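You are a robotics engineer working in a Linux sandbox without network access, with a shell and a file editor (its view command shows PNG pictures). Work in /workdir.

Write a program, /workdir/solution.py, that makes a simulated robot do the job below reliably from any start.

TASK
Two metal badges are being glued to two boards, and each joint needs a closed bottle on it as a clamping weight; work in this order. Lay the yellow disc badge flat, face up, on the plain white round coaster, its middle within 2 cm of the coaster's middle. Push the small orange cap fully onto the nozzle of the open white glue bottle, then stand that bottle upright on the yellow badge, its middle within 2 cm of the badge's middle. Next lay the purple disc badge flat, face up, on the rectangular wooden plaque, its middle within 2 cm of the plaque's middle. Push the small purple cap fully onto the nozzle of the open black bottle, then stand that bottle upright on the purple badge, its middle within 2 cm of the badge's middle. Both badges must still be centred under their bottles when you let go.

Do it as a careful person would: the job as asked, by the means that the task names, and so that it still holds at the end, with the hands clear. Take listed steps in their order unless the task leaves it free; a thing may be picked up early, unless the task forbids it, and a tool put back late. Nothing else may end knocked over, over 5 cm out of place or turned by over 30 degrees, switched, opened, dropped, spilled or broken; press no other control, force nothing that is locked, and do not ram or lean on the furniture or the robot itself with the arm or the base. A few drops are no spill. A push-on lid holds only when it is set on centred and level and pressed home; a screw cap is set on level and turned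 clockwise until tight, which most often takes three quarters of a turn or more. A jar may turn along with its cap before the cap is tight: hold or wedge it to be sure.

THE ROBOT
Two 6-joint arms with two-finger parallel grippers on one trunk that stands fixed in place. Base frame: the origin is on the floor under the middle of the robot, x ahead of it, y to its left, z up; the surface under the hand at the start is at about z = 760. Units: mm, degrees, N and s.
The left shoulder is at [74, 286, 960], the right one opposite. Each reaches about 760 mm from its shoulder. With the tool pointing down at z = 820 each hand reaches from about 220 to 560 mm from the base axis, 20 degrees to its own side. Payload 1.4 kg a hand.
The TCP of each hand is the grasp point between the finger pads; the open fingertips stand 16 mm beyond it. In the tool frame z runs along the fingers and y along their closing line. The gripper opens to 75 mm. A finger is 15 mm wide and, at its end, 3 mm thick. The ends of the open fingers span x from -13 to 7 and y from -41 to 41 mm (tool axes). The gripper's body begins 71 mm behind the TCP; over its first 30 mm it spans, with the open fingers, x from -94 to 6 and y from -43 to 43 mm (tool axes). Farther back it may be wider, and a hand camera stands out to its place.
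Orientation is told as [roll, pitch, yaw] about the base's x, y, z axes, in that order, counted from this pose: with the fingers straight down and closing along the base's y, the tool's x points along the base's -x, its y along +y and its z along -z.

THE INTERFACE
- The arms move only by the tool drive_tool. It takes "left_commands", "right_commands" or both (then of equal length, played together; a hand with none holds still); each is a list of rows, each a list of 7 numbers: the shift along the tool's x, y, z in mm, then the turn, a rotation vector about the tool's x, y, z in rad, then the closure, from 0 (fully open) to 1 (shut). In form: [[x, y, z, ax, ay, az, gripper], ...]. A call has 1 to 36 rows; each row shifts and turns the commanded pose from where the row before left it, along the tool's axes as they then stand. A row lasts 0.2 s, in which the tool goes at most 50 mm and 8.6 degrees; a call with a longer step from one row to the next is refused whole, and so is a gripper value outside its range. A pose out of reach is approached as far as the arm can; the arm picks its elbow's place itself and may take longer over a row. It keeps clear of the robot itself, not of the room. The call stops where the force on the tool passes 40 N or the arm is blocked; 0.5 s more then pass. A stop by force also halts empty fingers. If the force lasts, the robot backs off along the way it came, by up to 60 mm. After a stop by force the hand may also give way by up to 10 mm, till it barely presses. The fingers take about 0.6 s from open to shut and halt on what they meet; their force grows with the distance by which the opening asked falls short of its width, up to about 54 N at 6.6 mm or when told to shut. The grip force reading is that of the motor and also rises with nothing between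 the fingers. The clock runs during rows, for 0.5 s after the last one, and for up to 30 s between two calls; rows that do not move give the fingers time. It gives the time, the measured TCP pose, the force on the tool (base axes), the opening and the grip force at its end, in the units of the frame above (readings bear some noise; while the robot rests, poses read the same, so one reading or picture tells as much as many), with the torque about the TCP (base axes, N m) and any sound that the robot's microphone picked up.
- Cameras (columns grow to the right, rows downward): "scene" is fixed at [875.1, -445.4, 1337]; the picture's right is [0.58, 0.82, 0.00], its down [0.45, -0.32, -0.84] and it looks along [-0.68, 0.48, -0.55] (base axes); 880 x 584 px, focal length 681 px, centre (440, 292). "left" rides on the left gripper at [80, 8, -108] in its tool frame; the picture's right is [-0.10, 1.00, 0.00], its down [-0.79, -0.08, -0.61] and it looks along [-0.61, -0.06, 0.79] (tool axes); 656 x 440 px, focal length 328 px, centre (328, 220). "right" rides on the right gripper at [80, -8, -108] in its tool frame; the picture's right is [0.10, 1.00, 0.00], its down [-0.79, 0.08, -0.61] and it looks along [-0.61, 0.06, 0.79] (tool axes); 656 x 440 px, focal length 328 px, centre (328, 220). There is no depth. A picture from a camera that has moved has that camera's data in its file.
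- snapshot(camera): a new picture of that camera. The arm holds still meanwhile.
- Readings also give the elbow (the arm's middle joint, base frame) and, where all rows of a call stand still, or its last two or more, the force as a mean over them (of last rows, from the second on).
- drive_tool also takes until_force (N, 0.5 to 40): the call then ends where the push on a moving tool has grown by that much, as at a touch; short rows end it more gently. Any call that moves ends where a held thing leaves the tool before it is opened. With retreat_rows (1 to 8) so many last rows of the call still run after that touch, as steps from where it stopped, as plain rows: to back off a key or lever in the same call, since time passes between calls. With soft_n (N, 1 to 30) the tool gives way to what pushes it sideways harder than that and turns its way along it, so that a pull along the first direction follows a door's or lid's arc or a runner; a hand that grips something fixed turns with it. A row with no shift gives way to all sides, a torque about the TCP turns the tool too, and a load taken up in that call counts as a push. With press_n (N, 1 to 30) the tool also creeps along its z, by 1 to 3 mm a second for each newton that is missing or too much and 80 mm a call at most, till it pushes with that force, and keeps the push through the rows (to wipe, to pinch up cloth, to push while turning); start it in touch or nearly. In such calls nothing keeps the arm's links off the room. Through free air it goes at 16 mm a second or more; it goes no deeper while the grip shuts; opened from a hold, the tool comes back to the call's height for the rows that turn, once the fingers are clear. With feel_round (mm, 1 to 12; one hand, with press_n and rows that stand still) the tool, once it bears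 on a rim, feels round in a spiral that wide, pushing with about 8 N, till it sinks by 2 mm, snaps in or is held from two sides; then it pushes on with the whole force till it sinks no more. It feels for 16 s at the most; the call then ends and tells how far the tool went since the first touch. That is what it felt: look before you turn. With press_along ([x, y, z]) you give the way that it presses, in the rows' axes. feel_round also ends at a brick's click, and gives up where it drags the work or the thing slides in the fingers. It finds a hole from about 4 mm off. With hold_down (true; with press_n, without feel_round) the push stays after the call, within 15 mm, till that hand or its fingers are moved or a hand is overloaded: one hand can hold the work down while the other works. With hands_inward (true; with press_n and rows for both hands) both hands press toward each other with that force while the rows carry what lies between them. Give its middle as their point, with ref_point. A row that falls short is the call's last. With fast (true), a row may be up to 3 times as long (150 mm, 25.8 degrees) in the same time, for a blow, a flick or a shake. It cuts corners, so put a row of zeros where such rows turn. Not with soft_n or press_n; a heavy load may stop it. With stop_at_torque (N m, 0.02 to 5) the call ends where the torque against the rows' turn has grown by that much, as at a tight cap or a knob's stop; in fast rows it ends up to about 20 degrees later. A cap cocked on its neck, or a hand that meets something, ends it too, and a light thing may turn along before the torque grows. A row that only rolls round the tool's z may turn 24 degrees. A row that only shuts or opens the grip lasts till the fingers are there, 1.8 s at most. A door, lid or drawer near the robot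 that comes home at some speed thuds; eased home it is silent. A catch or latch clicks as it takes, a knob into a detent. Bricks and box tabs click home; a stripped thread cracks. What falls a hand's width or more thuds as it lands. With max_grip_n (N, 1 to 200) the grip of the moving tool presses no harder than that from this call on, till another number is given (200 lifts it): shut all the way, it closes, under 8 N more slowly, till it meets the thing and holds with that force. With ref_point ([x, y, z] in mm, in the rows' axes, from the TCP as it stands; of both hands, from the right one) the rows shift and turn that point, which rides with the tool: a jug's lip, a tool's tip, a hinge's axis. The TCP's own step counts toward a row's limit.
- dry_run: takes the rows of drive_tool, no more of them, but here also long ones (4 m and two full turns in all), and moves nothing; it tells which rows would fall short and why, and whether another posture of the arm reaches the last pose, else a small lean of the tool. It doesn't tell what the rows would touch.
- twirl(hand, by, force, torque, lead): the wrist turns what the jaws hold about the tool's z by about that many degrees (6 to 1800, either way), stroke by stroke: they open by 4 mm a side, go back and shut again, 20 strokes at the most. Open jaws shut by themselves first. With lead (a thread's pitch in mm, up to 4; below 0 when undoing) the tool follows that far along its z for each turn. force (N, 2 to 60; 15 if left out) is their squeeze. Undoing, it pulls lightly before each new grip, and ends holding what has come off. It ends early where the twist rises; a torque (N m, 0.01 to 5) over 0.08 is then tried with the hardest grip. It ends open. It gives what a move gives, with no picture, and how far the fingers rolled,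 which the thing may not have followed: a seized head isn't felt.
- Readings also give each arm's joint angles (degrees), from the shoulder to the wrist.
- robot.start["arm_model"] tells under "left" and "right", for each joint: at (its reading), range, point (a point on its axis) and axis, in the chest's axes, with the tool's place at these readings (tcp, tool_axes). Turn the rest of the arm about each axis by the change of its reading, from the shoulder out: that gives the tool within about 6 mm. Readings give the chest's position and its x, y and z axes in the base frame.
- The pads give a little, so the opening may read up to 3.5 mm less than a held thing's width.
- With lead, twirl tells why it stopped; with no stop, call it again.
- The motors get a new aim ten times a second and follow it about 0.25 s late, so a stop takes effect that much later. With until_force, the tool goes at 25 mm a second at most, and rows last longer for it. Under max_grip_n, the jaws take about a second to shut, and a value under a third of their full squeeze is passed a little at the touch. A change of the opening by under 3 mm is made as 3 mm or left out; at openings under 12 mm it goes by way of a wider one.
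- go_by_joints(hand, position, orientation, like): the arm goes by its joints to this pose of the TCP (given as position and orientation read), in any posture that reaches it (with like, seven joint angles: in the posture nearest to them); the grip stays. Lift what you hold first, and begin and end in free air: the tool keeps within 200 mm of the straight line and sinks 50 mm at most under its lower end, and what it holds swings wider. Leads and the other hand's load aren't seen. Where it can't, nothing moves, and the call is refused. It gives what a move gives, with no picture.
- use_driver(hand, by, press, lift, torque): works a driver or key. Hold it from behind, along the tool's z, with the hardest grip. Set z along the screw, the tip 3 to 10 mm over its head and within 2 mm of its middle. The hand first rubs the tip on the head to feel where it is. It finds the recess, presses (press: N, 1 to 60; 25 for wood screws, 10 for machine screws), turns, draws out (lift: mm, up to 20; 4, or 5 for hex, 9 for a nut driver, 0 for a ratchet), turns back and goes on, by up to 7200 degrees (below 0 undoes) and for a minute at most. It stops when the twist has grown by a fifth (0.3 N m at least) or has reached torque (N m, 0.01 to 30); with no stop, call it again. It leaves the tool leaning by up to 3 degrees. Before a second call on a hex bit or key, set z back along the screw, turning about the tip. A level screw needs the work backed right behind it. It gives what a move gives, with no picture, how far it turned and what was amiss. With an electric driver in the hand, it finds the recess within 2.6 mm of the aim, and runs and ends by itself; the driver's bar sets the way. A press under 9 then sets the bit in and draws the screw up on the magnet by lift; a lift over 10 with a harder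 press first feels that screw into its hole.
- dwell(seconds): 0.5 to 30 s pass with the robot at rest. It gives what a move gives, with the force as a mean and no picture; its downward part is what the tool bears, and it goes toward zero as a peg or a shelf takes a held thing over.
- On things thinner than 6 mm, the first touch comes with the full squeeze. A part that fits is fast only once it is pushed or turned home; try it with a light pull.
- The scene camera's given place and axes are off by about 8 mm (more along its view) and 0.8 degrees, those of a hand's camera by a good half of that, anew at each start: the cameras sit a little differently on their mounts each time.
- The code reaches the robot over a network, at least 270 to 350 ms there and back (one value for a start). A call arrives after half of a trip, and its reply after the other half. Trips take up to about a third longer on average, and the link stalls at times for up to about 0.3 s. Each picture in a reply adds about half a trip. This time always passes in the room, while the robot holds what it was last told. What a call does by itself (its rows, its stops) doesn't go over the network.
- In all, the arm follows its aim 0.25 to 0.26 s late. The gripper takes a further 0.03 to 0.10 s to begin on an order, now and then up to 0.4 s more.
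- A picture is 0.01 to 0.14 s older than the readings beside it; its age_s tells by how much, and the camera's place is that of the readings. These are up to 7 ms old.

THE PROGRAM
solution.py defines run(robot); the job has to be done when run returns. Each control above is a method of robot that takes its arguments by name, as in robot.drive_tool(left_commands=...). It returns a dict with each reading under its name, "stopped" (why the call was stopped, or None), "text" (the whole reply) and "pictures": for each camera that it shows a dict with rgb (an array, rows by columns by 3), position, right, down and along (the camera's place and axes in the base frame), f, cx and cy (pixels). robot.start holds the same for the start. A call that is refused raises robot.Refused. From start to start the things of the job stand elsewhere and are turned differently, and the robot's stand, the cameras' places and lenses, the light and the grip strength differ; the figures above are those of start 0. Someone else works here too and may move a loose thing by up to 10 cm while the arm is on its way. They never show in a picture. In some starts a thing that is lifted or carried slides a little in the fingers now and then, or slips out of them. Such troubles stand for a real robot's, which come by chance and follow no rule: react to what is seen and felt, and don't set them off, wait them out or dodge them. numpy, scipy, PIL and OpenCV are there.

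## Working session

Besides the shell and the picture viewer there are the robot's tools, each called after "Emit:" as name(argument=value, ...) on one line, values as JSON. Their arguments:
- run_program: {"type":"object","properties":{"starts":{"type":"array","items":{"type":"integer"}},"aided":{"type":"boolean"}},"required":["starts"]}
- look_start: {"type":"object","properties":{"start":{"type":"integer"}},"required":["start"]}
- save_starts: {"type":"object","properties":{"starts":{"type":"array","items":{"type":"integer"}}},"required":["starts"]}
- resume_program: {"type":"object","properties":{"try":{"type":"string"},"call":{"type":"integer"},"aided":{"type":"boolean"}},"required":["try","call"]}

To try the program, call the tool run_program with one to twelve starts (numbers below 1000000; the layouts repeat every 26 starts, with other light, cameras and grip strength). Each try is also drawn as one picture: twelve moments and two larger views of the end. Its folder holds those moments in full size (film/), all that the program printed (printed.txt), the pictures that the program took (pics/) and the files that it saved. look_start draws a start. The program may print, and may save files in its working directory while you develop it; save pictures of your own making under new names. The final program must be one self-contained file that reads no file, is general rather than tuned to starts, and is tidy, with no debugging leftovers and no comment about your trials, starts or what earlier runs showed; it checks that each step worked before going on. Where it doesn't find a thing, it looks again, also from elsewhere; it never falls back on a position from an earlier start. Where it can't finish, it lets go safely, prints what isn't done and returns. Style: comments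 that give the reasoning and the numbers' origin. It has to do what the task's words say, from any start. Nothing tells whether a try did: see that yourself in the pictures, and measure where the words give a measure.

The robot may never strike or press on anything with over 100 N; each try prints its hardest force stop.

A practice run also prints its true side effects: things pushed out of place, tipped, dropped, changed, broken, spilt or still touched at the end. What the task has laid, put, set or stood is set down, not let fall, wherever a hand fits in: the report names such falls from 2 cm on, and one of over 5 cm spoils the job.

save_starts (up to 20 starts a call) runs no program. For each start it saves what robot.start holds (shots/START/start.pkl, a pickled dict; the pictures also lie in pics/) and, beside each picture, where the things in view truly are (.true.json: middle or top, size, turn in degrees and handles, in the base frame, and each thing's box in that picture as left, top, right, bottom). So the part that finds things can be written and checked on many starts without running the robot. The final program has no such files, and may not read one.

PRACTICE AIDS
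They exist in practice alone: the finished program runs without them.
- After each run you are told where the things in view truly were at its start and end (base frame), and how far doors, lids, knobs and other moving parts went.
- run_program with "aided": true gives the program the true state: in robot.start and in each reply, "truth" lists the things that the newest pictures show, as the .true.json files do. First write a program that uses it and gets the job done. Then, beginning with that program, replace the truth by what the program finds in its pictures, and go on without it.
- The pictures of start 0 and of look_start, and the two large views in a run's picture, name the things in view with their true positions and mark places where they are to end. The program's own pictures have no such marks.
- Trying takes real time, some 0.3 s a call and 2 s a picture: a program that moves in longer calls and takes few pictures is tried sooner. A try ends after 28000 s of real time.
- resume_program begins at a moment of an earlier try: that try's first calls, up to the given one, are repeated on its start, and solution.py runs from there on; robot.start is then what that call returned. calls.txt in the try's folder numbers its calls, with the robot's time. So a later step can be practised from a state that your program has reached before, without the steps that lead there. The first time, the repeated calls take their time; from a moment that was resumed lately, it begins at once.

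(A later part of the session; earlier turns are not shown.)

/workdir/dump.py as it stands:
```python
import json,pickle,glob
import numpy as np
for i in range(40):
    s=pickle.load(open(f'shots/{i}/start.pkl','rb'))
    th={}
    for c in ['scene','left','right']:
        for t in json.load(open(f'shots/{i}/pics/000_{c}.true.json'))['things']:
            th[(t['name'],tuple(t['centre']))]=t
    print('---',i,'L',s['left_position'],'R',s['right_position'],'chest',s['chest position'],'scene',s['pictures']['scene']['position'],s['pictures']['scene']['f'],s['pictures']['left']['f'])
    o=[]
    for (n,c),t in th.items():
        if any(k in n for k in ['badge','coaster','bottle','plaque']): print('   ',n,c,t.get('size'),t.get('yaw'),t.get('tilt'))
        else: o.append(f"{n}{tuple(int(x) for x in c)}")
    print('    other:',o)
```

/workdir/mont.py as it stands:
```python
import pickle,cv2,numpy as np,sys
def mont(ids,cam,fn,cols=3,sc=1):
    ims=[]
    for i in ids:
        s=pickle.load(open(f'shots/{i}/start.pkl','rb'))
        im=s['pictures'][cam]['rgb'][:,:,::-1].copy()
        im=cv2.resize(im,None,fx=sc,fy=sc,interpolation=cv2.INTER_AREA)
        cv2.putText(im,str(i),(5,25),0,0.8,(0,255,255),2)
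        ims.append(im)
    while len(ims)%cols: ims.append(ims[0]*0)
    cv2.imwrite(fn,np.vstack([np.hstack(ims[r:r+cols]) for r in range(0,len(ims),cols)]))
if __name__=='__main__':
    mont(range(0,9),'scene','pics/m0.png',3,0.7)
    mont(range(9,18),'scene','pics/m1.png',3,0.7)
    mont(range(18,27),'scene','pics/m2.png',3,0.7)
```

View /workdir/pics/m0.png

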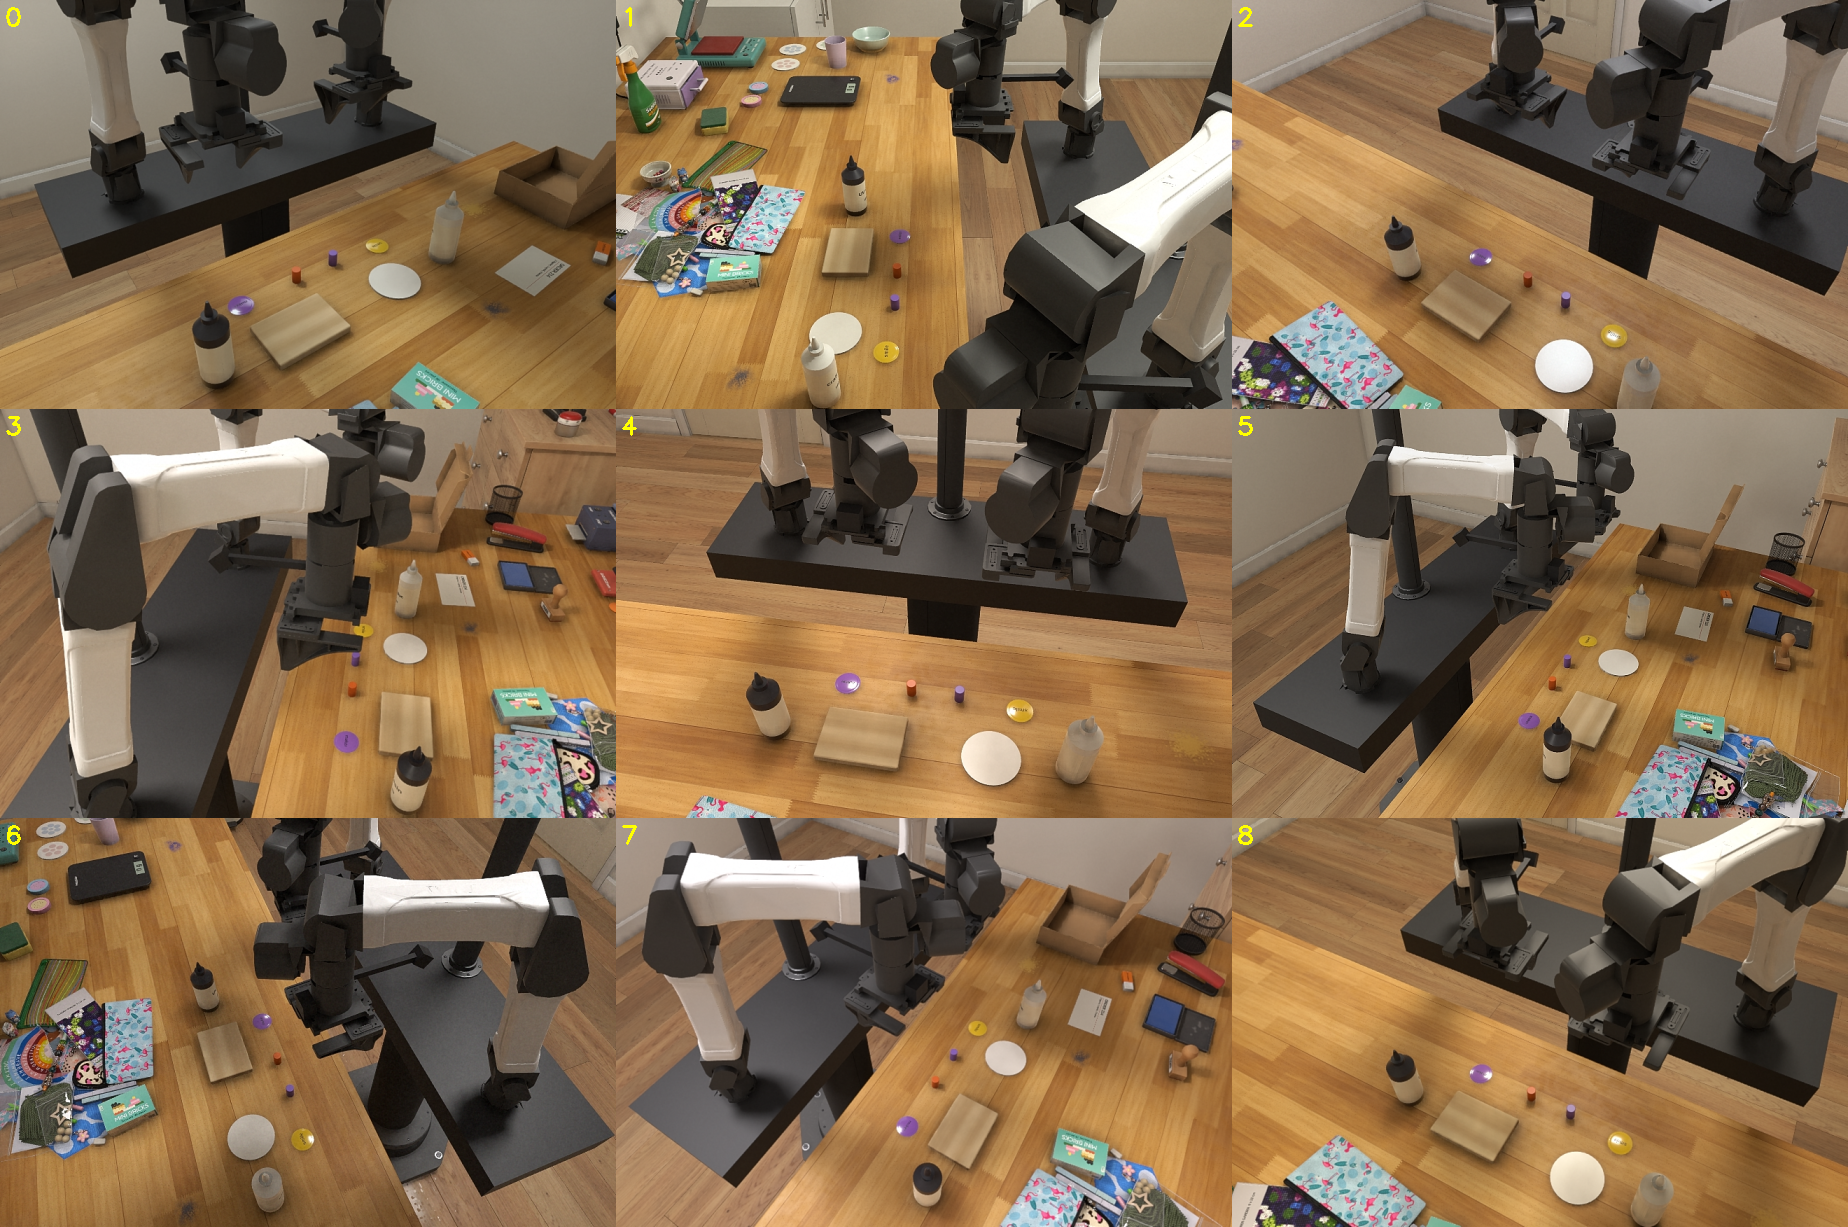

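```bash
cd /workdir; python3 dump.py | tail -n +271 | grep -E "^---|plaque|glue bottle" | cut -c1-150; python3 -c "
from mont import *
mont([0,1,2,3,4,5],'left','pics/m1.png',3,0.9)
"
```

```text
--- 27 L [252.1, 470.6, 1013.2] R [255.5, -97.8, 1014.9] chest [-0.0, 0.2, 959.9] scene [ 572.  -601.1 1379.2] 660.0 328.4
    glue bottle (550.0, 250.0, 832.0) [48.0, 48.0, 144.0] -90.0 0
    wooden plaque (550.0, -70.0, 767.0) [130.0, 90.0, 14.0] -90.0 0
    glue bottle cap (450.0, -10.0, 773.0) [16.0, 16.0, 27.0] -90.0 0
--- 28 L [251.9, 471.5, 1012.9] R [305.1, -137.1, 1015.5] chest [-0.0, -0.1, 960.0] scene [ 538.4  668.7 1582.2] 773.5 328.4
    glue bottle (500.0, 250.0, 832.0) [48.0, 48.0, 144.0] -90.0 0
    wooden plaque (500.0, -70.0, 767.0) [130.0, 90.0, 14.0] -90.0 0
    glue bottle cap (400.0, -10.0, 773.0) [16.0, 16.0, 27.0] -90.0 0
--- 29 L [312.5, 239.7, 1015.3] R [273.7, -30.6, 1015.3] chest [-0.0, -0.2, 959.9] scene [ 578.9 -324.1 1583.6] 638.4 328.4
    glue bottle (450.0, 300.0, 832.0) [48.0, 48.0, 144.0] -90.0 0
    wooden plaque (450.0, -20.0, 767.0) [130.0, 90.0, 14.0] -90.0 0
    glue bottle cap (350.0, 40.0, 773.0) [16.0, 16.0, 27.0] -90.0 0
--- 30 L [253.0, 100.0, 1015.7] R [264.6, -70.4, 1015.4] chest [-0.1, 0.1, 959.8] scene [ 796.1 -195.3 1516.1] 678.8 328.4
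    glue bottle (450.0, 250.0, 832.0) [48.0, 48.0, 144.0] -90.0 0
    wooden plaque (450.0, -70.0, 767.0) [130.0, 90.0, 14.0] -90.0 0
    glue bottle cap (350.0, -10.0, 773.0) [16.0, 16.0, 27.0] -90.0 0
--- 31 L [250.6, 102.4, 1016.5] R [300.1, -153.4, 1018.4] chest [-0.2, -0.1, 960.1] scene [ 533.1  650.6 1826.8] 802.3 328.4
    glue bottle (450.0, 200.0, 832.0) [48.0, 48.0, 144.0] -90.0 0
    wooden plaque (450.0, -120.0, 767.0) [130.0, 90.0, 14.0] -90.0 0
    glue bottle cap (350.0, -60.0, 773.0) [16.0, 16.0, 27.0] -90.0 0
--- 32 L [297.4, 150.8, 1015.5] R [266.8, -60.0, 1014.9] chest [0.0, 0.0, 959.9] scene [ 332.7 -602.4 1373.3] 700.1 328.4
    glue bottle (500.0, 300.0, 832.0) [48.0, 48.0, 144.0] -90.0 0
    wooden plaque (500.0, -20.0, 767.0) [130.0, 90.0, 14.0] -90.0 0
    glue bottle cap (400.0, 40.0, 773.0) [16.0, 16.0, 27.0] -90.0 0
--- 33 L [249.9, 107.8, 1015.9] R [288.2, -167.0, 1015.0] chest [-0.1, 0.0, 960.0] scene [ 620.6 -562.4 1425.4] 663.2 328.4
    glue bottle (450.0, 200.0, 832.0) [48.0, 48.0, 144.0] -90.0 0
    wooden plaque (450.0, -120.0, 767.0) [130.0, 90.0, 14.0] -90.0 0
    glue bottle cap (350.0, -60.0, 773.0) [16.0, 16.0, 27.0] -90.0 0
--- 34 L [252.9, 106.5, 1015.1] R [253.9, -102.0, 1015.3] chest [0.1, -0.1, 959.9] scene [ 809.7 -204.7 1499.9] 678.4 328.4
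    glue bottle (450.0, 250.0, 832.0) [48.0, 48.0, 144.0] -90.0 0
    wooden plaque (450.0, -70.0, 767.0) [130.0, 90.0, 14.0] -90.0 0
    glue bottle cap (350.0, -10.0, 773.0) [16.0, 16.0, 27.0] -90.0 0
--- 35 L [251.7, 108.2, 1015.1] R [257.7, -90.2, 1015.9] chest [-0.1, 0.1, 960.0] scene [ 896.4 -501.5 1760. ] 802.3 328.4
    glue bottle (450.0, 250.0, 832.0) [48.0, 48.0, 144.0] -90.0 0
    wooden plaque (450.0, -70.0, 767.0) [130.0, 90.0, 14.0] -90.0 0
    glue bottle cap (350.0, -10.0, 773.0) [16.0, 16.0, 27.0] -90.0 0
--- 36 L [294.5, 155.4, 1015.4] R [260.2, -78.6, 1015.4] chest [0.0, -0.0, 960.1] scene [ 626.8  453.9 1481.6] 685.2 328.4
    glue bottle (400.0, 250.0, 832.0) [48.0, 48.0, 144.0] -90.0 0
    wooden plaque (400.0, -70.0, 767.0) [130.0, 90.0, 14.0] -90.0 0
    glue bottle cap (300.0, -10.0, 773.0) [16.0, 16.0, 27.0] -90.0 0
--- 37 L [306.7, 308.9, 1016.3] R [399.1, -300.7, 885.2] chest [-0.1, 0.2, 960.1] scene [ 809.3  -36.3 1621.9] 802.3 328.4
    glue bottle (450.0, 350.0, 832.0) [48.0, 48.0, 144.0] -90.0 0
    wooden plaque (450.0, 30.0, 767.0) [130.0, 90.0, 14.0] -90.0 0
    glue bottle cap (350.0, 90.0, 773.0) [16.0, 16.0, 27.0] -90.0 0
--- 38 L [285.4, 430.9, 1012.1] R [280.5, -179.4, 1015.0] chest [-0.1, -0.0, 959.9] scene [ 759.4  672.9 1453.8] 802.3 328.4
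    glue bottle (550.0, 150.0, 832.0) [48.0, 48.0, 144.0] -90.0 0
    wooden plaque (550.0, -170.0, 767.0) [130.0, 90.0, 14.0] -90.0 0
    glue bottle cap (450.0, -110.0, 773.0) [16.0, 16.0, 27.0] -90.0 0
--- 39 L [299.6, 144.0, 1015.4] R [306.7, -134.0, 1015.8] chest [0.1, -0.1, 959.8] scene [ 754.1 -371.3 1494.7] 696.1 328.4
    glue bottle (500.0, 250.0, 832.0) [48.0, 48.0, 144.0] -90.0 0
    wooden plaque (500.0, -70.0, 767.0) [130.0, 90.0, 14.0] -90.0 0
    glue bottle cap (400.0, -10.0, 773.0) [16.0, 16.0, 27.0] -90.0 0
```

View /workdir/pics/m1.png

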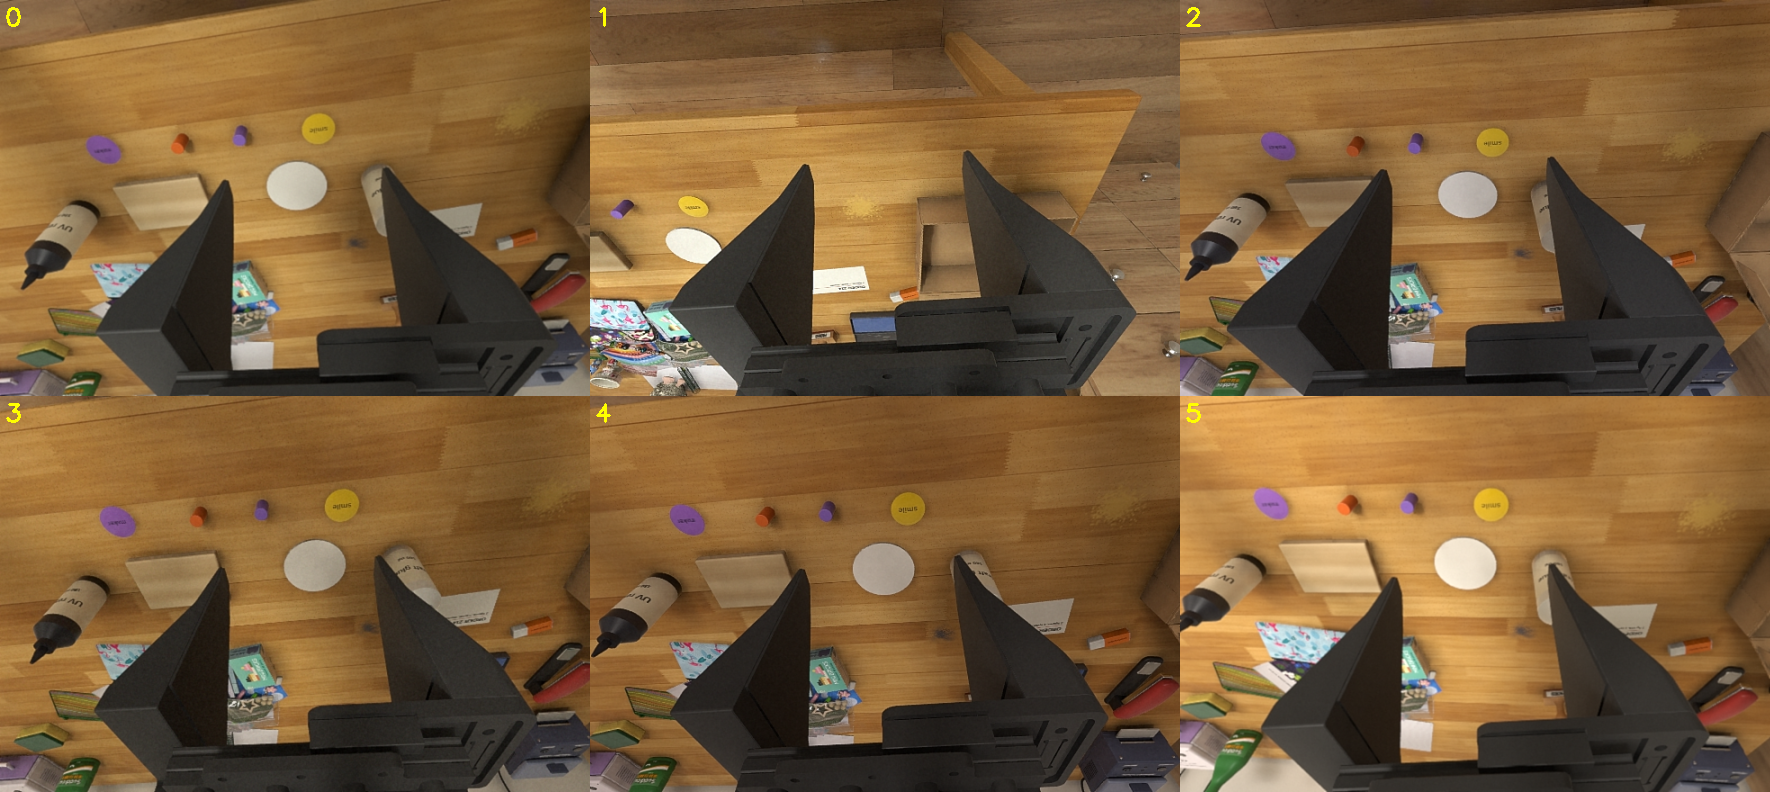

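Emit:
save_starts(starts=[1000,5001,77777,123456,999999,400000])

```text
shots/1000: start.pkl, pics/000_scene.true.json, pics/000_right.true.json, pics/000_left.true.json
shots/5001: start.pkl, pics/000_scene.true.json, pics/000_right.true.json, pics/000_left.true.json
shots/77777: start.pkl, pics/000_scene.true.json, pics/000_right.true.json, pics/000_left.true.json
shots/123456: start.pkl, pics/000_scene.true.json, pics/000_right.true.json, pics/000_left.true.json
shots/999999: start.pkl, pics/000_scene.true.json, pics/000_right.true.json, pics/000_left.true.json
shots/400000: start.pkl, pics/000_scene.true.json, pics/000_right.true.json, pics/000_left.true.json
```

```bash
cd /workdir; cat > kin.py <<'E'
import numpy as np
from scipy.spatial.transform import Rotation as Rot
DOWN=np.diag([-1.,1.,-1.])
def rpy_to_R(o): return Rot.from_euler('xyz',o,degrees=True).as_matrix()@DOWN
def R_to_rpy(R): return Rot.from_matrix(R@DOWN).as_euler('xyz',degrees=True)
def rv(v):
    v=np.asarray(v,float); a=np.linalg.norm(v)
    if a<1e-12: return np.eye(3)
    k=v/a; K=np.array([[0,-k[2],k[1]],[k[2],0,-k[0]],[-k[1],k[0],0]])
    return np.eye(3)+np.sin(a)*K+(1-np.cos(a))*K@K
def vr(R): return Rot.from_matrix(R).as_rotvec()
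def ori(yaw,tilt):
    return rv([0,0,np.radians(yaw)])@rv([0,-np.radians(tilt),0])@DOWN
J=[0,1,3,4,5,6]
class Kin:
    def __init__(s,start,hand):
        m=start['arm_model'][hand]
        s.at=np.array(m['at'])[J]; s.rng=np.array(m['range'])[J]
        c=np.array(start['chest position']); 
        s.pt=np.array(m['point'])[J]+c; s.ax=np.array(m['axis'])[J]; s.ax/=np.linalg.norm(s.ax,axis=1)[:,None]
        s.tcp=np.array(m['tcp'])+c; s.R0=Rot.from_matrix(np.array(m['tool_axes']).T).as_matrix()
    def fk(s,q,full=False):
        R=np.eye(3); t=np.zeros(3); P=[];A=[]
        for i in range(6):
            P.append(R@s.pt[i]+t); A.append(R@s.ax[i])
            Ri=rv(s.ax[i]*np.radians(q[i]-s.at[i]))
            t=R@(s.pt[i]-Ri@s.pt[i])+t; R=R@Ri
        if full: return R@s.tcp+t,R@s.R0,np.array(P),np.array(A)
        return R@s.tcp+t,R@s.R0
    def ik(s,p,R,q=None):
        q=s.at.copy() if q is None else np.array(q,float)
        for it in range(60):
            pp,RR,P,A=s.fk(q,True)
            e=np.r_[p-pp,200*vr(R@RR.T)]
            if np.linalg.norm(e)<0.05: return q,True
            Jm=np.vstack([np.cross(A,pp-P).T,200*A.T])
            d=np.degrees(np.linalg.solve(Jm.T@Jm+100*np.eye(6),Jm.T@e))
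            d*=min(1,15/np.abs(d).max())
            q=np.clip(q+d,s.rng[:,0],s.rng[:,1])
        return q,False
E
python3 - <<'E'
import pickle
from kin import *
np.set_printoptions(precision=0,suppress=True,linewidth=150)
s=pickle.load(open('shots/0/start.pkl','rb'))
for h,pts in (('left',[(450,-110,780),(550,150,915),(550,250,950),(450,350,915),(400,200,915),(300,-60,780),(550,30,785),(460,70,775),(310,170,775),(550,30,860)]),('right',[(550,-310,950),(450,70,780),(400,120,780),(350,170,780),(450,30,790),(550,-70,790),(450,-110,915),(300,-170,775)])):
    k=Kin(s,h)
    for p in pts:
        p=np.array(p,float)
        az=np.degrees(np.arctan2(p[1]-k.pt[0][1],p[0]-k.pt[0][0]))
        print(h,p,'az %.0f'%az,'d %.0f'%np.linalg.norm((p-k.pt[0])[:2]))
        for tilt in (0,10,20,30,45):
            q,ok=k.ik(p,ori(az,tilt))
            print('    ',tilt,ok,q)
E
```

```text
left [ 450. -110.  780.] az -46 d 566
     0 False [46. 77. 26. 69. 90.  0.]
     10 False [46. 89.  2. 75. 90.  0.]
     20 True [46. 73. 34. 53. 90.  0.]
     30 True [46. 59. 65. 26. 90.  0.]
     45 True [46. 50. 90. -5. 90.  0.]
left [550. 150. 915.] az -17 d 512
     0 False [17. 63. 26. 81. 90.  0.]
     10 False [17. 73.  3. 88. 90.  0.]
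     20 True [17. 49. 49. 62. 90.  0.]
     30 True [17. 37. 72. 40. 90.  0.]
     45 True [17. 26. 97. 12. 90.  0.]
left [550. 250. 950.] az -6 d 493
     0 False [ 6. 69.  4. 88. 90.  0.]
     10 False [ 6. 65. 10. 88. 90.  0.]
     20 True [ 6. 44. 51. 65. 90.  0.]
     30 True [ 6. 32. 73. 45. 90.  0.]
     45 True [ 6. 20. 98. 18. 90.  0.]
left [450. 350. 915.] az 7 d 393
     0 True [-7. 39. 67. 74. 90.  0.]
     10 True [-7. 28. 83. 59. 90.  0.]
     20 True [-7. 19. 97. 44. 90.  0.]
     30 True [ -7.  11. 110.  29.  90.   0.]
     45 True [ -7.   1. 128.   6.  90.   0.]
left [400. 200. 915.] az -16 d 354
     0 True [16. 29. 83. 68. 90.  0.]
     10 True [16. 20. 95. 55. 90.  0.]
     20 True [ 16.  11. 108.  42.  90.   0.]
     30 True [ 16.   3. 119.  28.  90.   0.]
     45 True [ 16.  -7. 136.   6.  90.   0.]
left [300. -60. 780.] az -56 d 433
     0 True [56. 56. 67. 56. 90.  0.]
     10 True [56. 46. 85. 38. 90.  0.]
     20 True [ 56.  39. 100.  21.  90.   0.]
     30 True [ 56.  33. 113.   4.  90.   0.]
     45 True [ 56.  30. 130. -24.  90.   0.]
left [550.  30. 785.] az -29 d 559
     0 False [29. 89.  2. 82. 90.  0.]
     10 False [29. 86.  6. 75. 90.  0.]
     20 True [29. 70. 40. 50. 90.  0.]
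     30 True [29. 57. 67. 26. 90.  0.]
     45 True [29. 48. 92. -5. 90.  0.]
left [460.  70. 775.] az -30 d 461
     0 True [30. 65. 52. 63. 90.  0.]
     10 True [30. 53. 74. 43. 90.  0.]
     20 True [30. 45. 91. 25. 90.  0.]
     30 True [ 30.  39. 105.   7.  90.   0.]
     45 True [ 30.  35. 122. -22.  90.   0.]
left [310. 170. 775.] az -27 d 282
     0 True [ 27.  28. 120.  32.  90.   0.]
     10 True [ 27.  21. 131.  18.  90.   0.]
     20 True [ 27.  15. 141.   4.  90.   0.]
     30 True [ 27.  10. 152. -12.  90.   0.]
     45 True [ 27.  12. 166. -43.  90.   0.]
left [550.  30. 860.] az -29 d 559
     0 False [29. 72. 21. 80. 90.  0.]
     10 False [29. 69. 25. 72. 90.  0.]
     20 False [29. 74. 14. 72. 90.  0.]
     30 True [29. 52. 60. 39. 90.  0.]
     45 True [29. 40. 87.  8. 90.  0.]
right [ 550. -310.  950.] az -1 d 490
     0 False [-1. 61. 19. 83. 90.  0.]
     10 False [-1. 65.  9. 88. 90.  0.]
     20 True [-1. 43. 52. 65. 90.  0.]
     30 True [-1. 31. 74. 45. 90.  0.]
     45 True [-1. 19. 98. 18. 90.  0.]
right [450.  70. 780.] az 43 d 538
     0 False [43. 80. 20. 76. 90.  0.]
     10 False [43. 81. 18. 70. 90.  0.]
     20 True [43. 62. 57. 42. 90.  0.]
     30 True [43. 52. 78. 20. 90.  0.]
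     45 True [ 43.  45.  99. -10.  90.   0.]
right [400. 120. 780.] az 51 d 540
     0 False [51. 78. 25. 73. 90.  0.]
     10 False [51. 86.  7. 76. 90.  0.]
     20 True [51. 63. 55. 42. 90.  0.]
     30 True [51. 53. 76. 21. 90.  0.]
     45 True [51. 46. 98. -9. 90.  0.]
right [350. 170. 780.] az 58 d 552
     0 False [58. 89.  2. 83. 90.  0.]
     10 False [58. 86.  7. 75. 90.  0.]
     20 True [58. 67. 47. 46. 90.  0.]
     30 True [58. 56. 71. 23. 90.  0.]
     45 True [58. 48. 94. -7. 90.  0.]
right [450.  30. 790.] az 40 d 511
     0 False [40. 79. 20. 79. 90.  0.]
     10 True [40. 67. 44. 59. 90.  0.]
     20 True [40. 54. 70. 36. 90.  0.]
     30 True [40. 46. 87. 17. 90.  0.]
     45 True [ 40.  40. 107. -12.  90.   0.]
right [550. -70. 790.] az 25 d 541
     0 False [25. 83. 12. 79. 90.  0.]
     10 False [25. 80. 18. 71. 90.  0.]
     20 True [25. 62. 53. 44. 90.  0.]
     30 True [25. 52. 75. 22. 90.  0.]
     45 True [25. 45. 98. -7. 90.  0.]
right [ 450. -110.  915.] az 26 d 434
     0 True [26. 52. 45. 84. 90.  0.]
     10 True [26. 38. 67. 64. 90.  0.]
     20 True [26. 28. 84. 48. 90.  0.]
     30 True [26. 19. 99. 32. 90.  0.]
     45 True [ 26.  10. 118.   7.  90.   0.]
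right [ 300. -170.  775.] az 28 d 273
     0 True [ 28.  27. 122.  31.  90.   0.]
     10 True [ 28.  20. 133.  17.  90.   0.]
     20 True [ 28.  13. 144.   3.  90.   0.]
     30 True [ 28.   9. 154. -13.  90.   0.]
     45 True [ 28.  11. 168. -44.  90.   0.]
```

```bash
cd /workdir; cat > exp_base.py <<'E'
import pickle, time
class Log:
    def __init__(s,robot):
        s.r=robot; s.start=robot.start; s.log=[('start',{},robot.start)]; s.last=robot.start; s.Refused=robot.Refused
    def call(s,name,**kw):
        out=getattr(s.r,name)(**kw)
        s.log.append((name,kw,out))
        if 'left_position' in out: s.last=out
        return out
    def save(s): pickle.dump(s.log,open('log.pkl','wb'))
    def pose(s,h): return np.array(s.last[h+'_position']),rpy_to_R(s.last[h+'_orientation'])
def rows_to(p0,R0,p1,R1,g,step=40,ang=7):
    w=vr(R0.T@R1); n=int(max(1,np.ceil(np.linalg.norm(p1-p0)/step),np.ceil(np.degrees(np.linalg.norm(w))/ang)))
    rows=[];R=R0
    for i in range(n):
        rows.append([*map(float,R.T@(p1-p0)/n),*map(float,w/n),g]); R=R@rv(w/n)
    return rows
def things(out):
    t=out.get('truth'); 
    return t['things'] if isinstance(t,dict) else t
E
cat > e1.py <<'E'
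def run(robot):
    np.set_printoptions(precision=1,suppress=True,linewidth=170)
    L=Log(robot)
    print(robot.start.get('truth'))
    cmd={h:L.pose(h) for h in ('left','right')}
    def go(h,p,R,g=0,**kw):
        p=np.array(p,float)
        out=L.call('drive_tool',**{h+'_commands':rows_to(*cmd[h],p,R,g)},**kw)
        cmd[h]=(p,R); pp,RR=L.pose(h)
        print(len(L.log)-1,h,'t',out['t'],'cmd',p,'err',pp-p,np.degrees(vr(RR@R.T)),'F',out[h+'_wrist_force'],'w',out[h+'_gripper_width'],out['stopped'],list(out['pictures']))
        return out
    try:
        o=go('left',cmd['left'][0],cmd['left'][1]); print(o['text'],o.keys())
        go('left',[330,150,1000],ori(-25,20))
        go('left',[330,150,1000],ori(-25,20))
        go('left',[330,150,1000],ori(-25,20))
        o=L.call('snapshot',camera='left'); print(o['text'],o.keys())
        go('left',[340,150,900],ori(-25,30))
        go('left',[350,170,830],ori(-25,30))
        go('left',[350,170,800],ori(-25,30))
        go('left',[350,170,802],ori(-25,30))
        go('left',[350,170,804],ori(-25,30))
        go('left',[350,170,806],ori(-25,30))
        go('left',[350,170,808],ori(-25,30))
        go('left',[350,172,808],ori(-25,30))
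        go('left',[350,174,808],ori(-25,30))
        go('left',[350,176,808],ori(-25,30))
        go('left',[350,178,808],ori(-25,30))
        go('left',[345,70,830],ori(-35,30))
        go('left',[345,70,830],ori(-35,30),1)
        go('left',[345,70,830],ori(-35,30),0.8)
        go('left',[350,200,960],ori(-10,30))
        go('left',[420,255,950],ori(-7,30))
        go('left',[450,250,950],ori(-7,30))
        go('right',[330,-150,1000],ori(25,20))
        go('right',[400,-220,950],ori(13,30))
        go('right',[450,-210,950],ori(13,30))
        go('right',[380,-50,980],ori(60,30))
        go('right',[400,30,960],ori(75,40))
        o=L.call('snapshot',camera='scene')
        o=L.call('dwell',seconds=1); print(o['text'])
        o=L.call('dry_run',left_commands=[[0,0,-20,0,0,0,0]]); print(o['text'])
    finally:
        L.save()
E
cat kin.py exp_base.py e1.py > solution.py
```

```text
(no output)
```

Emit:
run_program(starts=[4], aided=true)

```text
start 4: the program ran to its end; ended at 38 s after 30 calls; force stops 0; side effects: none; picture: runs/004_start4/film.png
truly, at the start (base frame, mm): badge blank middle [360.0, 170.0, 763.0], turned -90.0 degrees; blank coaster middle [450.0, 130.0, 762.0], turned -90.0 degrees; glue bottle middle [450.0, 250.0, 832.0], turned -90.0 degrees; badge blank middle [350.0, -120.0, 763.0], turned -90.0 degrees; wooden plaque middle [450.0, -70.0, 767.0], turned -90.0 degrees; resin bottle middle [450.0, -210.0, 832.0], turned -90.0 degrees; resin bottle cap middle [350.0, 70.0, 773.0], turned -90.0 degrees; glue bottle cap middle [350.0, -10.0, 773.0], turned -90.0 degrees; order card middle [570.0, 360.0, 760.0], turned -86.0 degrees
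truly, at the end (base frame, mm): badge blank middle [360.0, 170.0, 763.0], turned -90.0 degrees; blank coaster middle [450.0, 130.0, 762.0], turned -90.0 degrees; glue bottle middle [450.0, 250.0, 832.0], turned -90.0 degrees; badge blank middle [350.0, -120.0, 763.0], turned -90.0 degrees; wooden plaque middle [450.0, -70.0, 767.0], turned -90.0 degrees; resin bottle middle [450.0, -210.0, 832.0], turned -90.0 degrees; glue bottle cap middle [350.0, -10.0, 773.0], turned -90.0 degrees; resin bottle cap middle [350.0, 70.0, 773.0], turned -90.0 degrees; order card middle [570.0, 360.0, 760.0], turned -86.0 degrees; toy brick box middle [659.0, -2.0, 775.0], turned -170.0 degrees; square highlighter middle [681.0, -50.0, 767.0], turned 87.0 degrees; square highlighter middle [690.0, -62.0, 767.0], turned 88.0 degrees; eraser middle [620.0, 500.0, 766.0], turned -70.0 degrees; flamingo pencil pouch flap middle [640.0, -178.0, 773.0], turned to -0.0 degrees (shut 0.0, open 40.0); small eraser middle [721.0, 39.0, 765.0], turned -17.0 degrees; rubber stamp middle [780.0, 300.0, 799.0], turned -80.0 degrees
truly, parts that move: flamingo pencil pouch zip slider slides from 0 (shut) to 209 (open) mm: 0 at the start, 0 to 0 on the way, 0 at the end; flamingo pencil pouch flap turns from 0 (shut) to 40 (open) degrees: -0 at the start, -0 to -0 on the way, -0 at the end
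170. 808.] err [-1.   0.6 -3.9] [0.4 0.4 0.3] F [0.3, -0.3, -2.7] w 75.0 None []
13 left t 14.8 cmd [350. 172. 808.] err [-0.3  0.4 -2.9] [0.2 0.3 0.2] F [1.0, -1.2, -1.0] w 75.0 None []
14 left t 15.9 cmd [350. 174. 808.] err [ 0.2 -0.6 -2.8] [0.2 0.3 0.2] F [-0.4, -2.1, -1.9] w 75.0 None []
15 left t 17.0 cmd [350. 176. 808.] err [ 1.2 -0.7 -2.7] [0.3 0.2 0.3] F [3.9, -2.8, -2.7] w 75.0 None []
16 left t 18.0 cmd [350. 178. 808.] err [ 1.5 -1.4 -1.6] [0.2 0.  0.3] F [3.2, -2.3, -2.4] w 75.0 None []
17 left t 19.5 cmd [345.  70. 830.] err [-0.3  0.7 -0.3] [-0.5 -0.1 -0.3] F [-3.8, 4.0, 0.2] w 75.0 None []
18 left t 21.0 cmd [345.  70. 830.] err [-0.3  0.4  0.2] [-0.3 -0.3 -0.1] F [-2.3, 3.2, 0.5] w 0.0 None []
19 left t 22.3 cmd [345.  70. 830.] err [0.3 0.2 0.6] [-0.2 -0.1 -0.1] F [-1.8, 3.0, 0.4] w 15.0 None []
20 left t 24.1 cmd [350. 200. 960.] err [-1.1 -2.3 -5.6] [-0.1  0.5 -0.7] F [-0.3, -1.4, -3.5] w 75.0 None []
21 left t 25.7 cmd [420. 255. 950.] err [-3.1 -1.2 -0.7] [ 0.2  0.4 -0.1] F [-0.6, -1.5, 0.6] w 75.0 None []
22 left t 26.8 cmd [450. 250. 950.] err [-3.3 -0.4 -1.2] [ 0.2 -0.1 -0.1] F [-6.9, 0.8, -3.2] w 75.0 None []
23 right t 28.6 cmd [ 330. -150. 1000.] err [ 0.5  0.1 -1.7] [-0.4  0.2 -0.3] F [2.2, 2.6, 1.1] w 75.0 None []
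24 right t 30.1 cmd [ 400. -220.  950.] err [ 2.1 -0.8  5.3] [ 0.  -0.6 -0.4] F [1.7, 0.9, 2.8] w 75.0 None []
25 right t 31.4 cmd [ 450. -210.  950.] err [-0.4 -0.2  2.5] [ 0.  -0.4 -0.3] F [-3.5, 0.1, -1.4] w 75.0 None []
26 right t 33.7 cmd [380. -50. 980.] err [ 0.2 -2.2  0.8] [ 0.  -0.3 -0.9] F [-5.6, -5.4, -4.2] w 75.0 None []
27 right t 35.2 cmd [400.  30. 960.] err [-0.4 -4.2  0.2] [-0.1  0.1 -0.7] F [-1.6, -2.0, -0.7] w 75.0 None []
t: 37.6
left_position: [447.1, 249.7, 949.1]
left_orientation: [0.2, -30.2, -7.2]
left_wrist_force: [-4.3, 0.5, -1.1]
left_mean force: [-3.84, 0.55, -1.08]
left_moment: [0.02, 0.0, 0.0]
left_gripper_width: 75.0
left_gripper_force: 0.1
left_joint angles: [7.6, 8.5, 0.0, 104.8, 36.5, 90.4, 0.3]
left_elbow: [119.2, 292.0, 1221.1]
right_position: [399.7, 25.9, 960.2]
right_orientation: [0.1, -39.9, 74.2]
right_wrist_force: [-3.1, -2.6, -0.5]
right_mean force: [-2.55, -2.75, -0.72]
right_moment: [-0.07, 0.01, -0.04]
right_gripper_width: 75.0
right_gripper_force: 0.1
right_joint angles: [38.6, 21.7, 0.0, 88.4, 35.8, 68.0, -28.8]
right_elbow: [151.9, -226.9, 1205.0]
chest position: [-0.1, 0.2, 959.9]
chest axes: [[1.0, 0.0, 0.0], [0.0, 1.0, 0.0], [0.0, 0.0, 1.0]]
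every row is in reach
```

```bash
cd /workdir; ls -R runs/004_start4 | head -40; cut -c1-400 runs/004_start4/printed.txt | head -60; cat runs/004_start4/calls.txt | cut -c1-200 | head
```

```text
runs/004_start4:
calls.txt
film
film.png
log.pkl
pics
printed.txt
solution.py

runs/004_start4/film:
00_0s.png
01_5s.png
02_5s.png
03_10s.png
04_16s.png
05_21s.png
06_21s.png
07_27s.png
08_34s.png
09_36s.png
10_36s.png
11_38s.png

runs/004_start4/pics:
000_left.json
000_left.png
000_right.json
000_right.png
000_scene.json
000_scene.png
005_left.json
005_left.png
034_scene.json
034_scene.png
[{'name': 'badge blank', 'centre': [360.0, 170.0, 763.0], 'size': [38.0, 38.0, 6.0], 'yaw': -90.0, 'tilt': 0, 'foot_top_z': [760.0, 766.0]}, {'name': 'blank coaster', 'centre': [450.0, 130.0, 762.0], 'size': [90.0, 90.0, 4.0], 'yaw': -90.0, 'tilt': 0, 'foot_top_z': [760.0, 764.0]}, {'name': 'glue bottle', 'centre': [450.0, 250.0, 832.0], 'size': [48.0, 48.0, 144.0], 'yaw': -90.0, 'tilt': 0, 'foot_
1 left t 1.0 cmd [ 297.   149.9 1015.6] err [0.  0.1 0. ] [0. 0. 0.] F [0.5, 0.2, -0.5] w 75.0 None []
t: 1.0
left_position: [297.0, 150.0, 1015.6]
left_orientation: [-0.5, 0.1, -0.1]
left_wrist_force: [0.5, 0.2, -0.5]
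left_mean force: [0.24, 0.07, -0.2]
left_moment: [-0.02, 0.01, 0.01]
left_gripper_width: 75.0
left_gripper_force: 0.1
left_joint angles: [27.8, 10.6, 0.0, 85.0, 84.3, 89.5, 27.7]
left_elbow: [120.0, 268.0, 1220.1]
right_position: [263.1, -77.4, 1015.5]
right_orientation: [0.0, -0.4, 0.1]
right_wrist_force: [-0.3, -0.3, -0.5]
right_mean force: [0.25, 0.09, -0.03]
right_moment: [-0.01, -0.03, 0.02]
right_gripper_width: 75.0
right_gripper_force: 0.1
right_joint angles: [42.2, 13.6, 0.0, 81.2, 84.9, 90.3, 42.1]
right_elbow: [120.9, -245.1, 1217.1]
left joints allow a turn about the tool's z of: [150.0, -90.0]
chest position: [-0.1, 0.2, 959.9]
chest axes: [[1.0, 0.0, 0.0], [0.0, 1.0, 0.0], [0.0, 0.0, 1.0]] dict_keys(['stopped', 'text', 't', 'left_position', 'left_orientation', 'left_wrist_force', 'left_mean force', 'left_moment', 'left_gripper_width', 'left_gripper_force', 'left_joint angles', 'left_elbow', 'right_position', 'right_orientation', 'right_wrist_force', 'right_mean force', 'right_moment', 'right_gripper_width', 'right_gripp
2 left t 2.8 cmd [ 330.  150. 1000.] err [ 1.  -0.3 -0.7] [0.3 0.5 0.3] F [4.1, -2.2, 3.4] w 75.0 None []
3 left t 3.9 cmd [ 330.  150. 1000.] err [ 1.  -0.3 -0.8] [0.3 0.5 0.4] F [4.3, -1.4, 2.2] w 75.0 None []
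4 left t 5.0 cmd [ 330.  150. 1000.] err [ 0.9 -0.3 -0.8] [0.3 0.5 0.3] F [3.1, -1.8, 1.5] w 75.0 None []
taken dict_keys(['stopped', 'text', 'taken', 'truth', 'pictures'])
6 left t 7.0 cmd [340. 150. 900.] err [ 1.4 -2.3  3.2] [-0.2  0.1  0.1] F [5.2, -3.3, 1.2] w 75.0 None []
7 left t 8.3 cmd [350. 170. 830.] err [ 2.6 -1.7  2.4] [-0.1 -0.5  0.3] F [-0.7, -0.8, 2.3] w 75.0 None []
8 left t 9.4 cmd [350. 170. 800.] err [ 1.9 -0.6  2.2] [ 0.1 -0.2  0.3] F [-0.2, -0.7, 1.0] w 75.0 None []
9 left t 10.5 cmd [350. 170. 802.] err [ 1.7 -0.8  0.2] [ 0.1 -0.2  0.3] F [0.3, -0.3, 1.0] w 75.0 None []
10 left t 11.6 cmd [350. 170. 804.] err [ 0.1  0.2 -2.5] [0.3 0.2 0.3] F [1.5, -2.1, -1.2] w 75.0 None []
11 left t 12.6 cmd [350. 170. 806.] err [-0.6  0.4 -3.5] [0.4 0.4 0.3] F [1.4, -1.7, -3.3] w 75.0 None []
12 left t 13.7 cmd [350. 170. 808.] err [-1.   0.6 -3.9] [0.4 0.4 0.3] F [0.3, -0.3, -2.7] w 75.0 None []
13 left t 14.8 cmd [350. 172. 808.] err [-0.3  0.4 -2.9] [0.2 0.3 0.2] F [1.0, -1.2, -1.0] w 75.0 None []
14 left t 15.9 cmd [350. 174. 808.] err [ 0.2 -0.6 -2.8] [0.2 0.3 0.2] F [-0.4, -2.1, -1.9] w 75.0 None []
15 left t 17.0 cmd [350. 176. 808.] err [ 1.2 -0.7 -2.7] [0.3 0.2 0.3] F [3.9, -2.8, -2.7] w 75.0 None []
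16 left t 18.0 cmd [350. 178. 808.] err [ 1.5 -1.4 -1.6] [0.2 0.  0.3] F [3.2, -2.3, -2.4] w 75.0 None []
17 left t 19.5 cmd [345.  70. 830.] err [-0.3  0.7 -0.3] [-0.5 -0.1 -0.3] F [-3.8, 4.0, 0.2] w 75.0 None []
18 left t 21.0 cmd [345.  70. 830.] err [-0.3  0.4  0.2] [-0.3 -0.3 -0.1] F [-2.3, 3.2, 0.5] w 0.0 None []
19 left t 22.3 cmd [345.  70. 830.] err [0.3 0.2 0.6] [-0.2 -0.1 -0.1] F [-1.8, 3.0, 0.4] w 15.0 None []
20 left t 24.1 cmd [350. 200. 960.] err [-1.1 -2.3 -5.6] [-0.1  0.5 -0.7] F [-0.3, -1.4, -3.5] w 75.0 None []
21 left t 25.7 cmd [420. 255. 950.] err [-3.1 -1.2 -0.7] [ 0.2  0.4 -0.1] F [-0.6, -1.5, 0.6] w 75.0 None []
22 left t 26.8 cmd [450. 250. 950.] err [-3.3 -0.4 -1.2] [ 0.2 -0.1 -0.1] F [-6.9, 0.8, -3.2] w 75.0 None []
23 right t 28.6 cmd [ 330. -150. 1000.] err [ 0.5  0.1 -1.7] [-0.4  0.2 -0.3] F [2.2, 2.6, 1.1] w 75.0 None []
24 right t 30.1 cmd [ 400. -220.  950.] err [ 2.1 -0.8  5.3] [ 0.  -0.6 -0.4] F [1.7, 0.9, 2.8] w 75.0 None []
25 right t 31.4 cmd [ 450. -210.  950.] err [-0.4 -0.2  2.5] [ 0.  -0.4 -0.3] F [-3.5, 0.1, -1.4] w 75.0 None []
26 right t 33.7 cmd [380. -50. 980.] err [ 0.2 -2.2  0.8] [ 0.  -0.3 -0.9] F [-5.6, -5.4, -4.2] w 75.0 None []
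27 right t 35.2 cmd [400.  30. 960.] err [-0.4 -4.2  0.2] [-0.1  0.1 -0.7] F [-1.6, -2.0, -0.7] w 75.0 None []
t: 37.6
left_position: [447.1, 249.7, 949.1]
left_orientation: [0.2, -30.2, -7.2]
left_wrist_force: [-4.3, 0.5, -1.1]
left_mean force: [-3.84, 0.55, -1.08]
left_moment: [0.02, 0.0, 0.0]
left_gripper_width: 75.0
left_gripper_force: 0.1
left_joint angles: [7.6, 8.5, 0.0, 104.8, 36.5, 90.4, 0.3]
left_elbow: [119.2, 292.0, 1221.1]
1 1.0 s drive_tool
2 2.8 s drive_tool
3 3.9 s drive_tool
4 5.0 s drive_tool
5 5.4 s snapshot
6 7.0 s drive_tool
7 8.3 s drive_tool
8 9.4 s drive_tool
9 10.5 s drive_tool
10 11.6 s drive_tool
```

View /workdir/runs/004_start4/film.png

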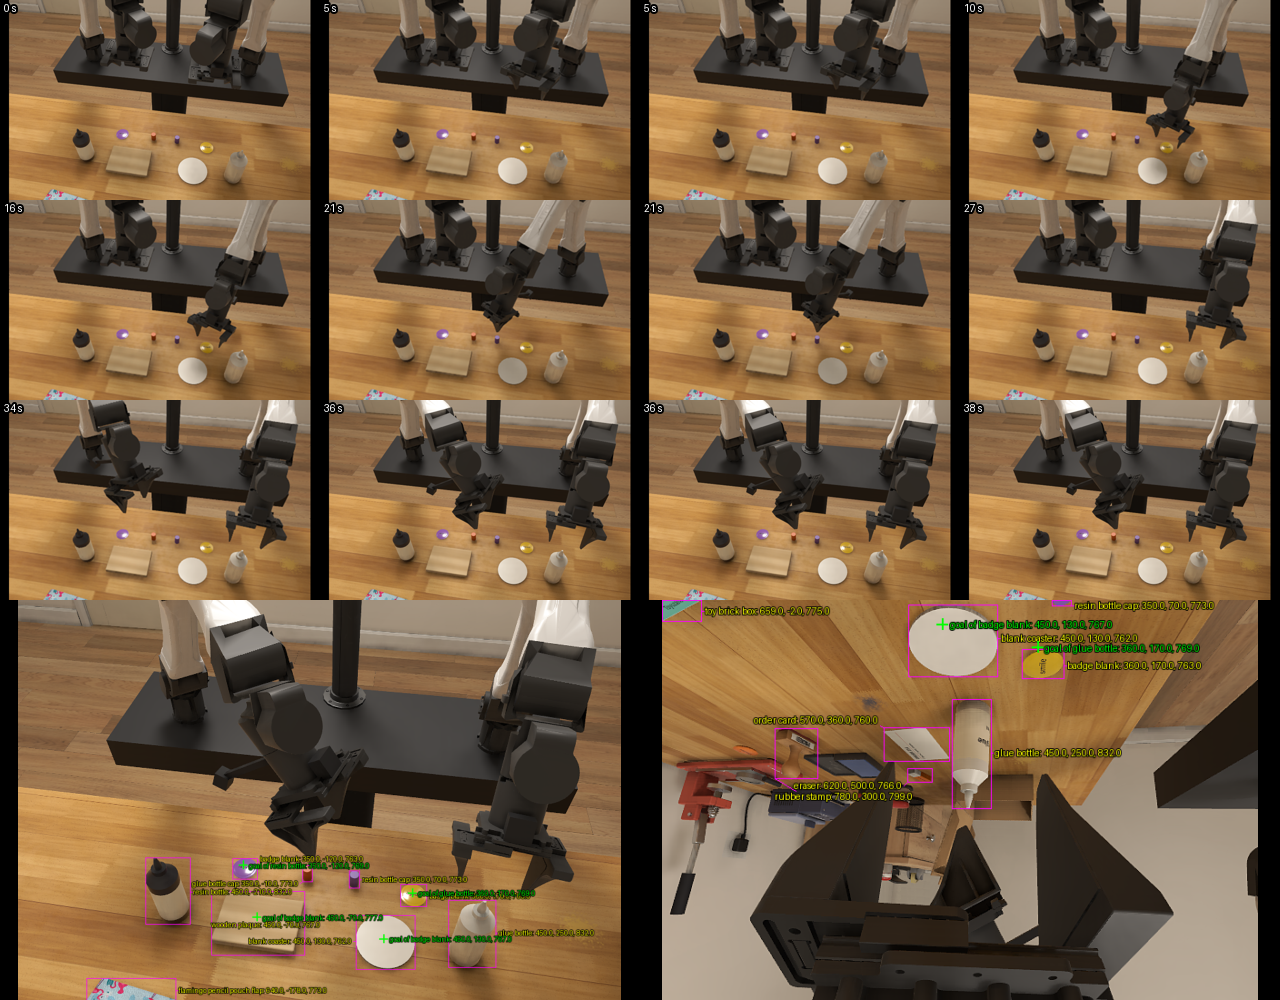

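```bash
cd /workdir; cat > e2.py <<'E'
def run(robot):
    np.set_printoptions(precision=1,suppress=True,linewidth=170)
    L=Log(robot)
    cmd={h:L.pose(h) for h in ('left','right')}
    def go(h,p,R,g=0,snap=True,**kw):
        p=np.array(p,float)
        out=L.call('drive_tool',**{h+'_commands':rows_to(*cmd[h],p,R,g)},**kw)
        cmd[h]=(p,R); pp,RR=L.pose(h)
        print(len(L.log)-1,h,'t',out['t'],'cmd',p,'err',pp-p,np.degrees(vr(RR@R.T)),'F',out[h+'_wrist_force'],'w',out[h+'_gripper_width'],out['stopped'],list(out['pictures']))
        if snap: L.call('snapshot',camera=h)
        return out
    try:
        go('left',[330,150,1000],ori(-25,20))
        go('left',[300,150,1000],ori(-25,0))
        go('left',[340,170,900],ori(-25,10))
        go('left',[340,170,860],ori(-25,30))
        go('left',[360,170,810],ori(-25,30))
        go('left',[360,170,810],ori(-25,0))
        go('left',[330,100,860],ori(-35,30))
        go('left',[345,73,810],ori(-35,30))
        go('left',[345,73,810],ori(-35,30),1)
        go('left',[345,73,810],ori(-35,30),0.8)
        go('left',[345,0,820],ori(-45,30),0.5)
        go('left',[350,200,960],ori(-10,30))
        go('left',[400,255,950],ori(-7,30))
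        go('left',[380,258,890],ori(-7,30))
        go('left',[420,253,950],ori(-7,30))
        go('left',[450,250,935],ori(-7,30))
        go('right',[330,-150,1000],ori(25,20))
        go('right',[380,-220,950],ori(13,30))
        go('right',[380,-225,890],ori(13,30))
        go('right',[420,-220,950],ori(13,30))
        go('right',[450,-210,935],ori(13,30))
        go('right',[380,-50,980],ori(60,30))
        go('right',[400,30,960],ori(75,40))
        go('right',[430,80,900],ori(80,45))
        go('left',[350,230,950],ori(-7,30),0,False)
        go('left',[350,230,850],ori(0,30),0,False)
        go('right',[350,110,850],ori(90,45))
        go('left',[350,230,850],ori(0,30),1,False)
        L.call('snapshot',camera='right')
        o=L.call('snapshot',camera='scene')
    finally:
        L.save()
E
cat kin.py exp_base.py e2.py > solution.py
```

```text
(no output)
```

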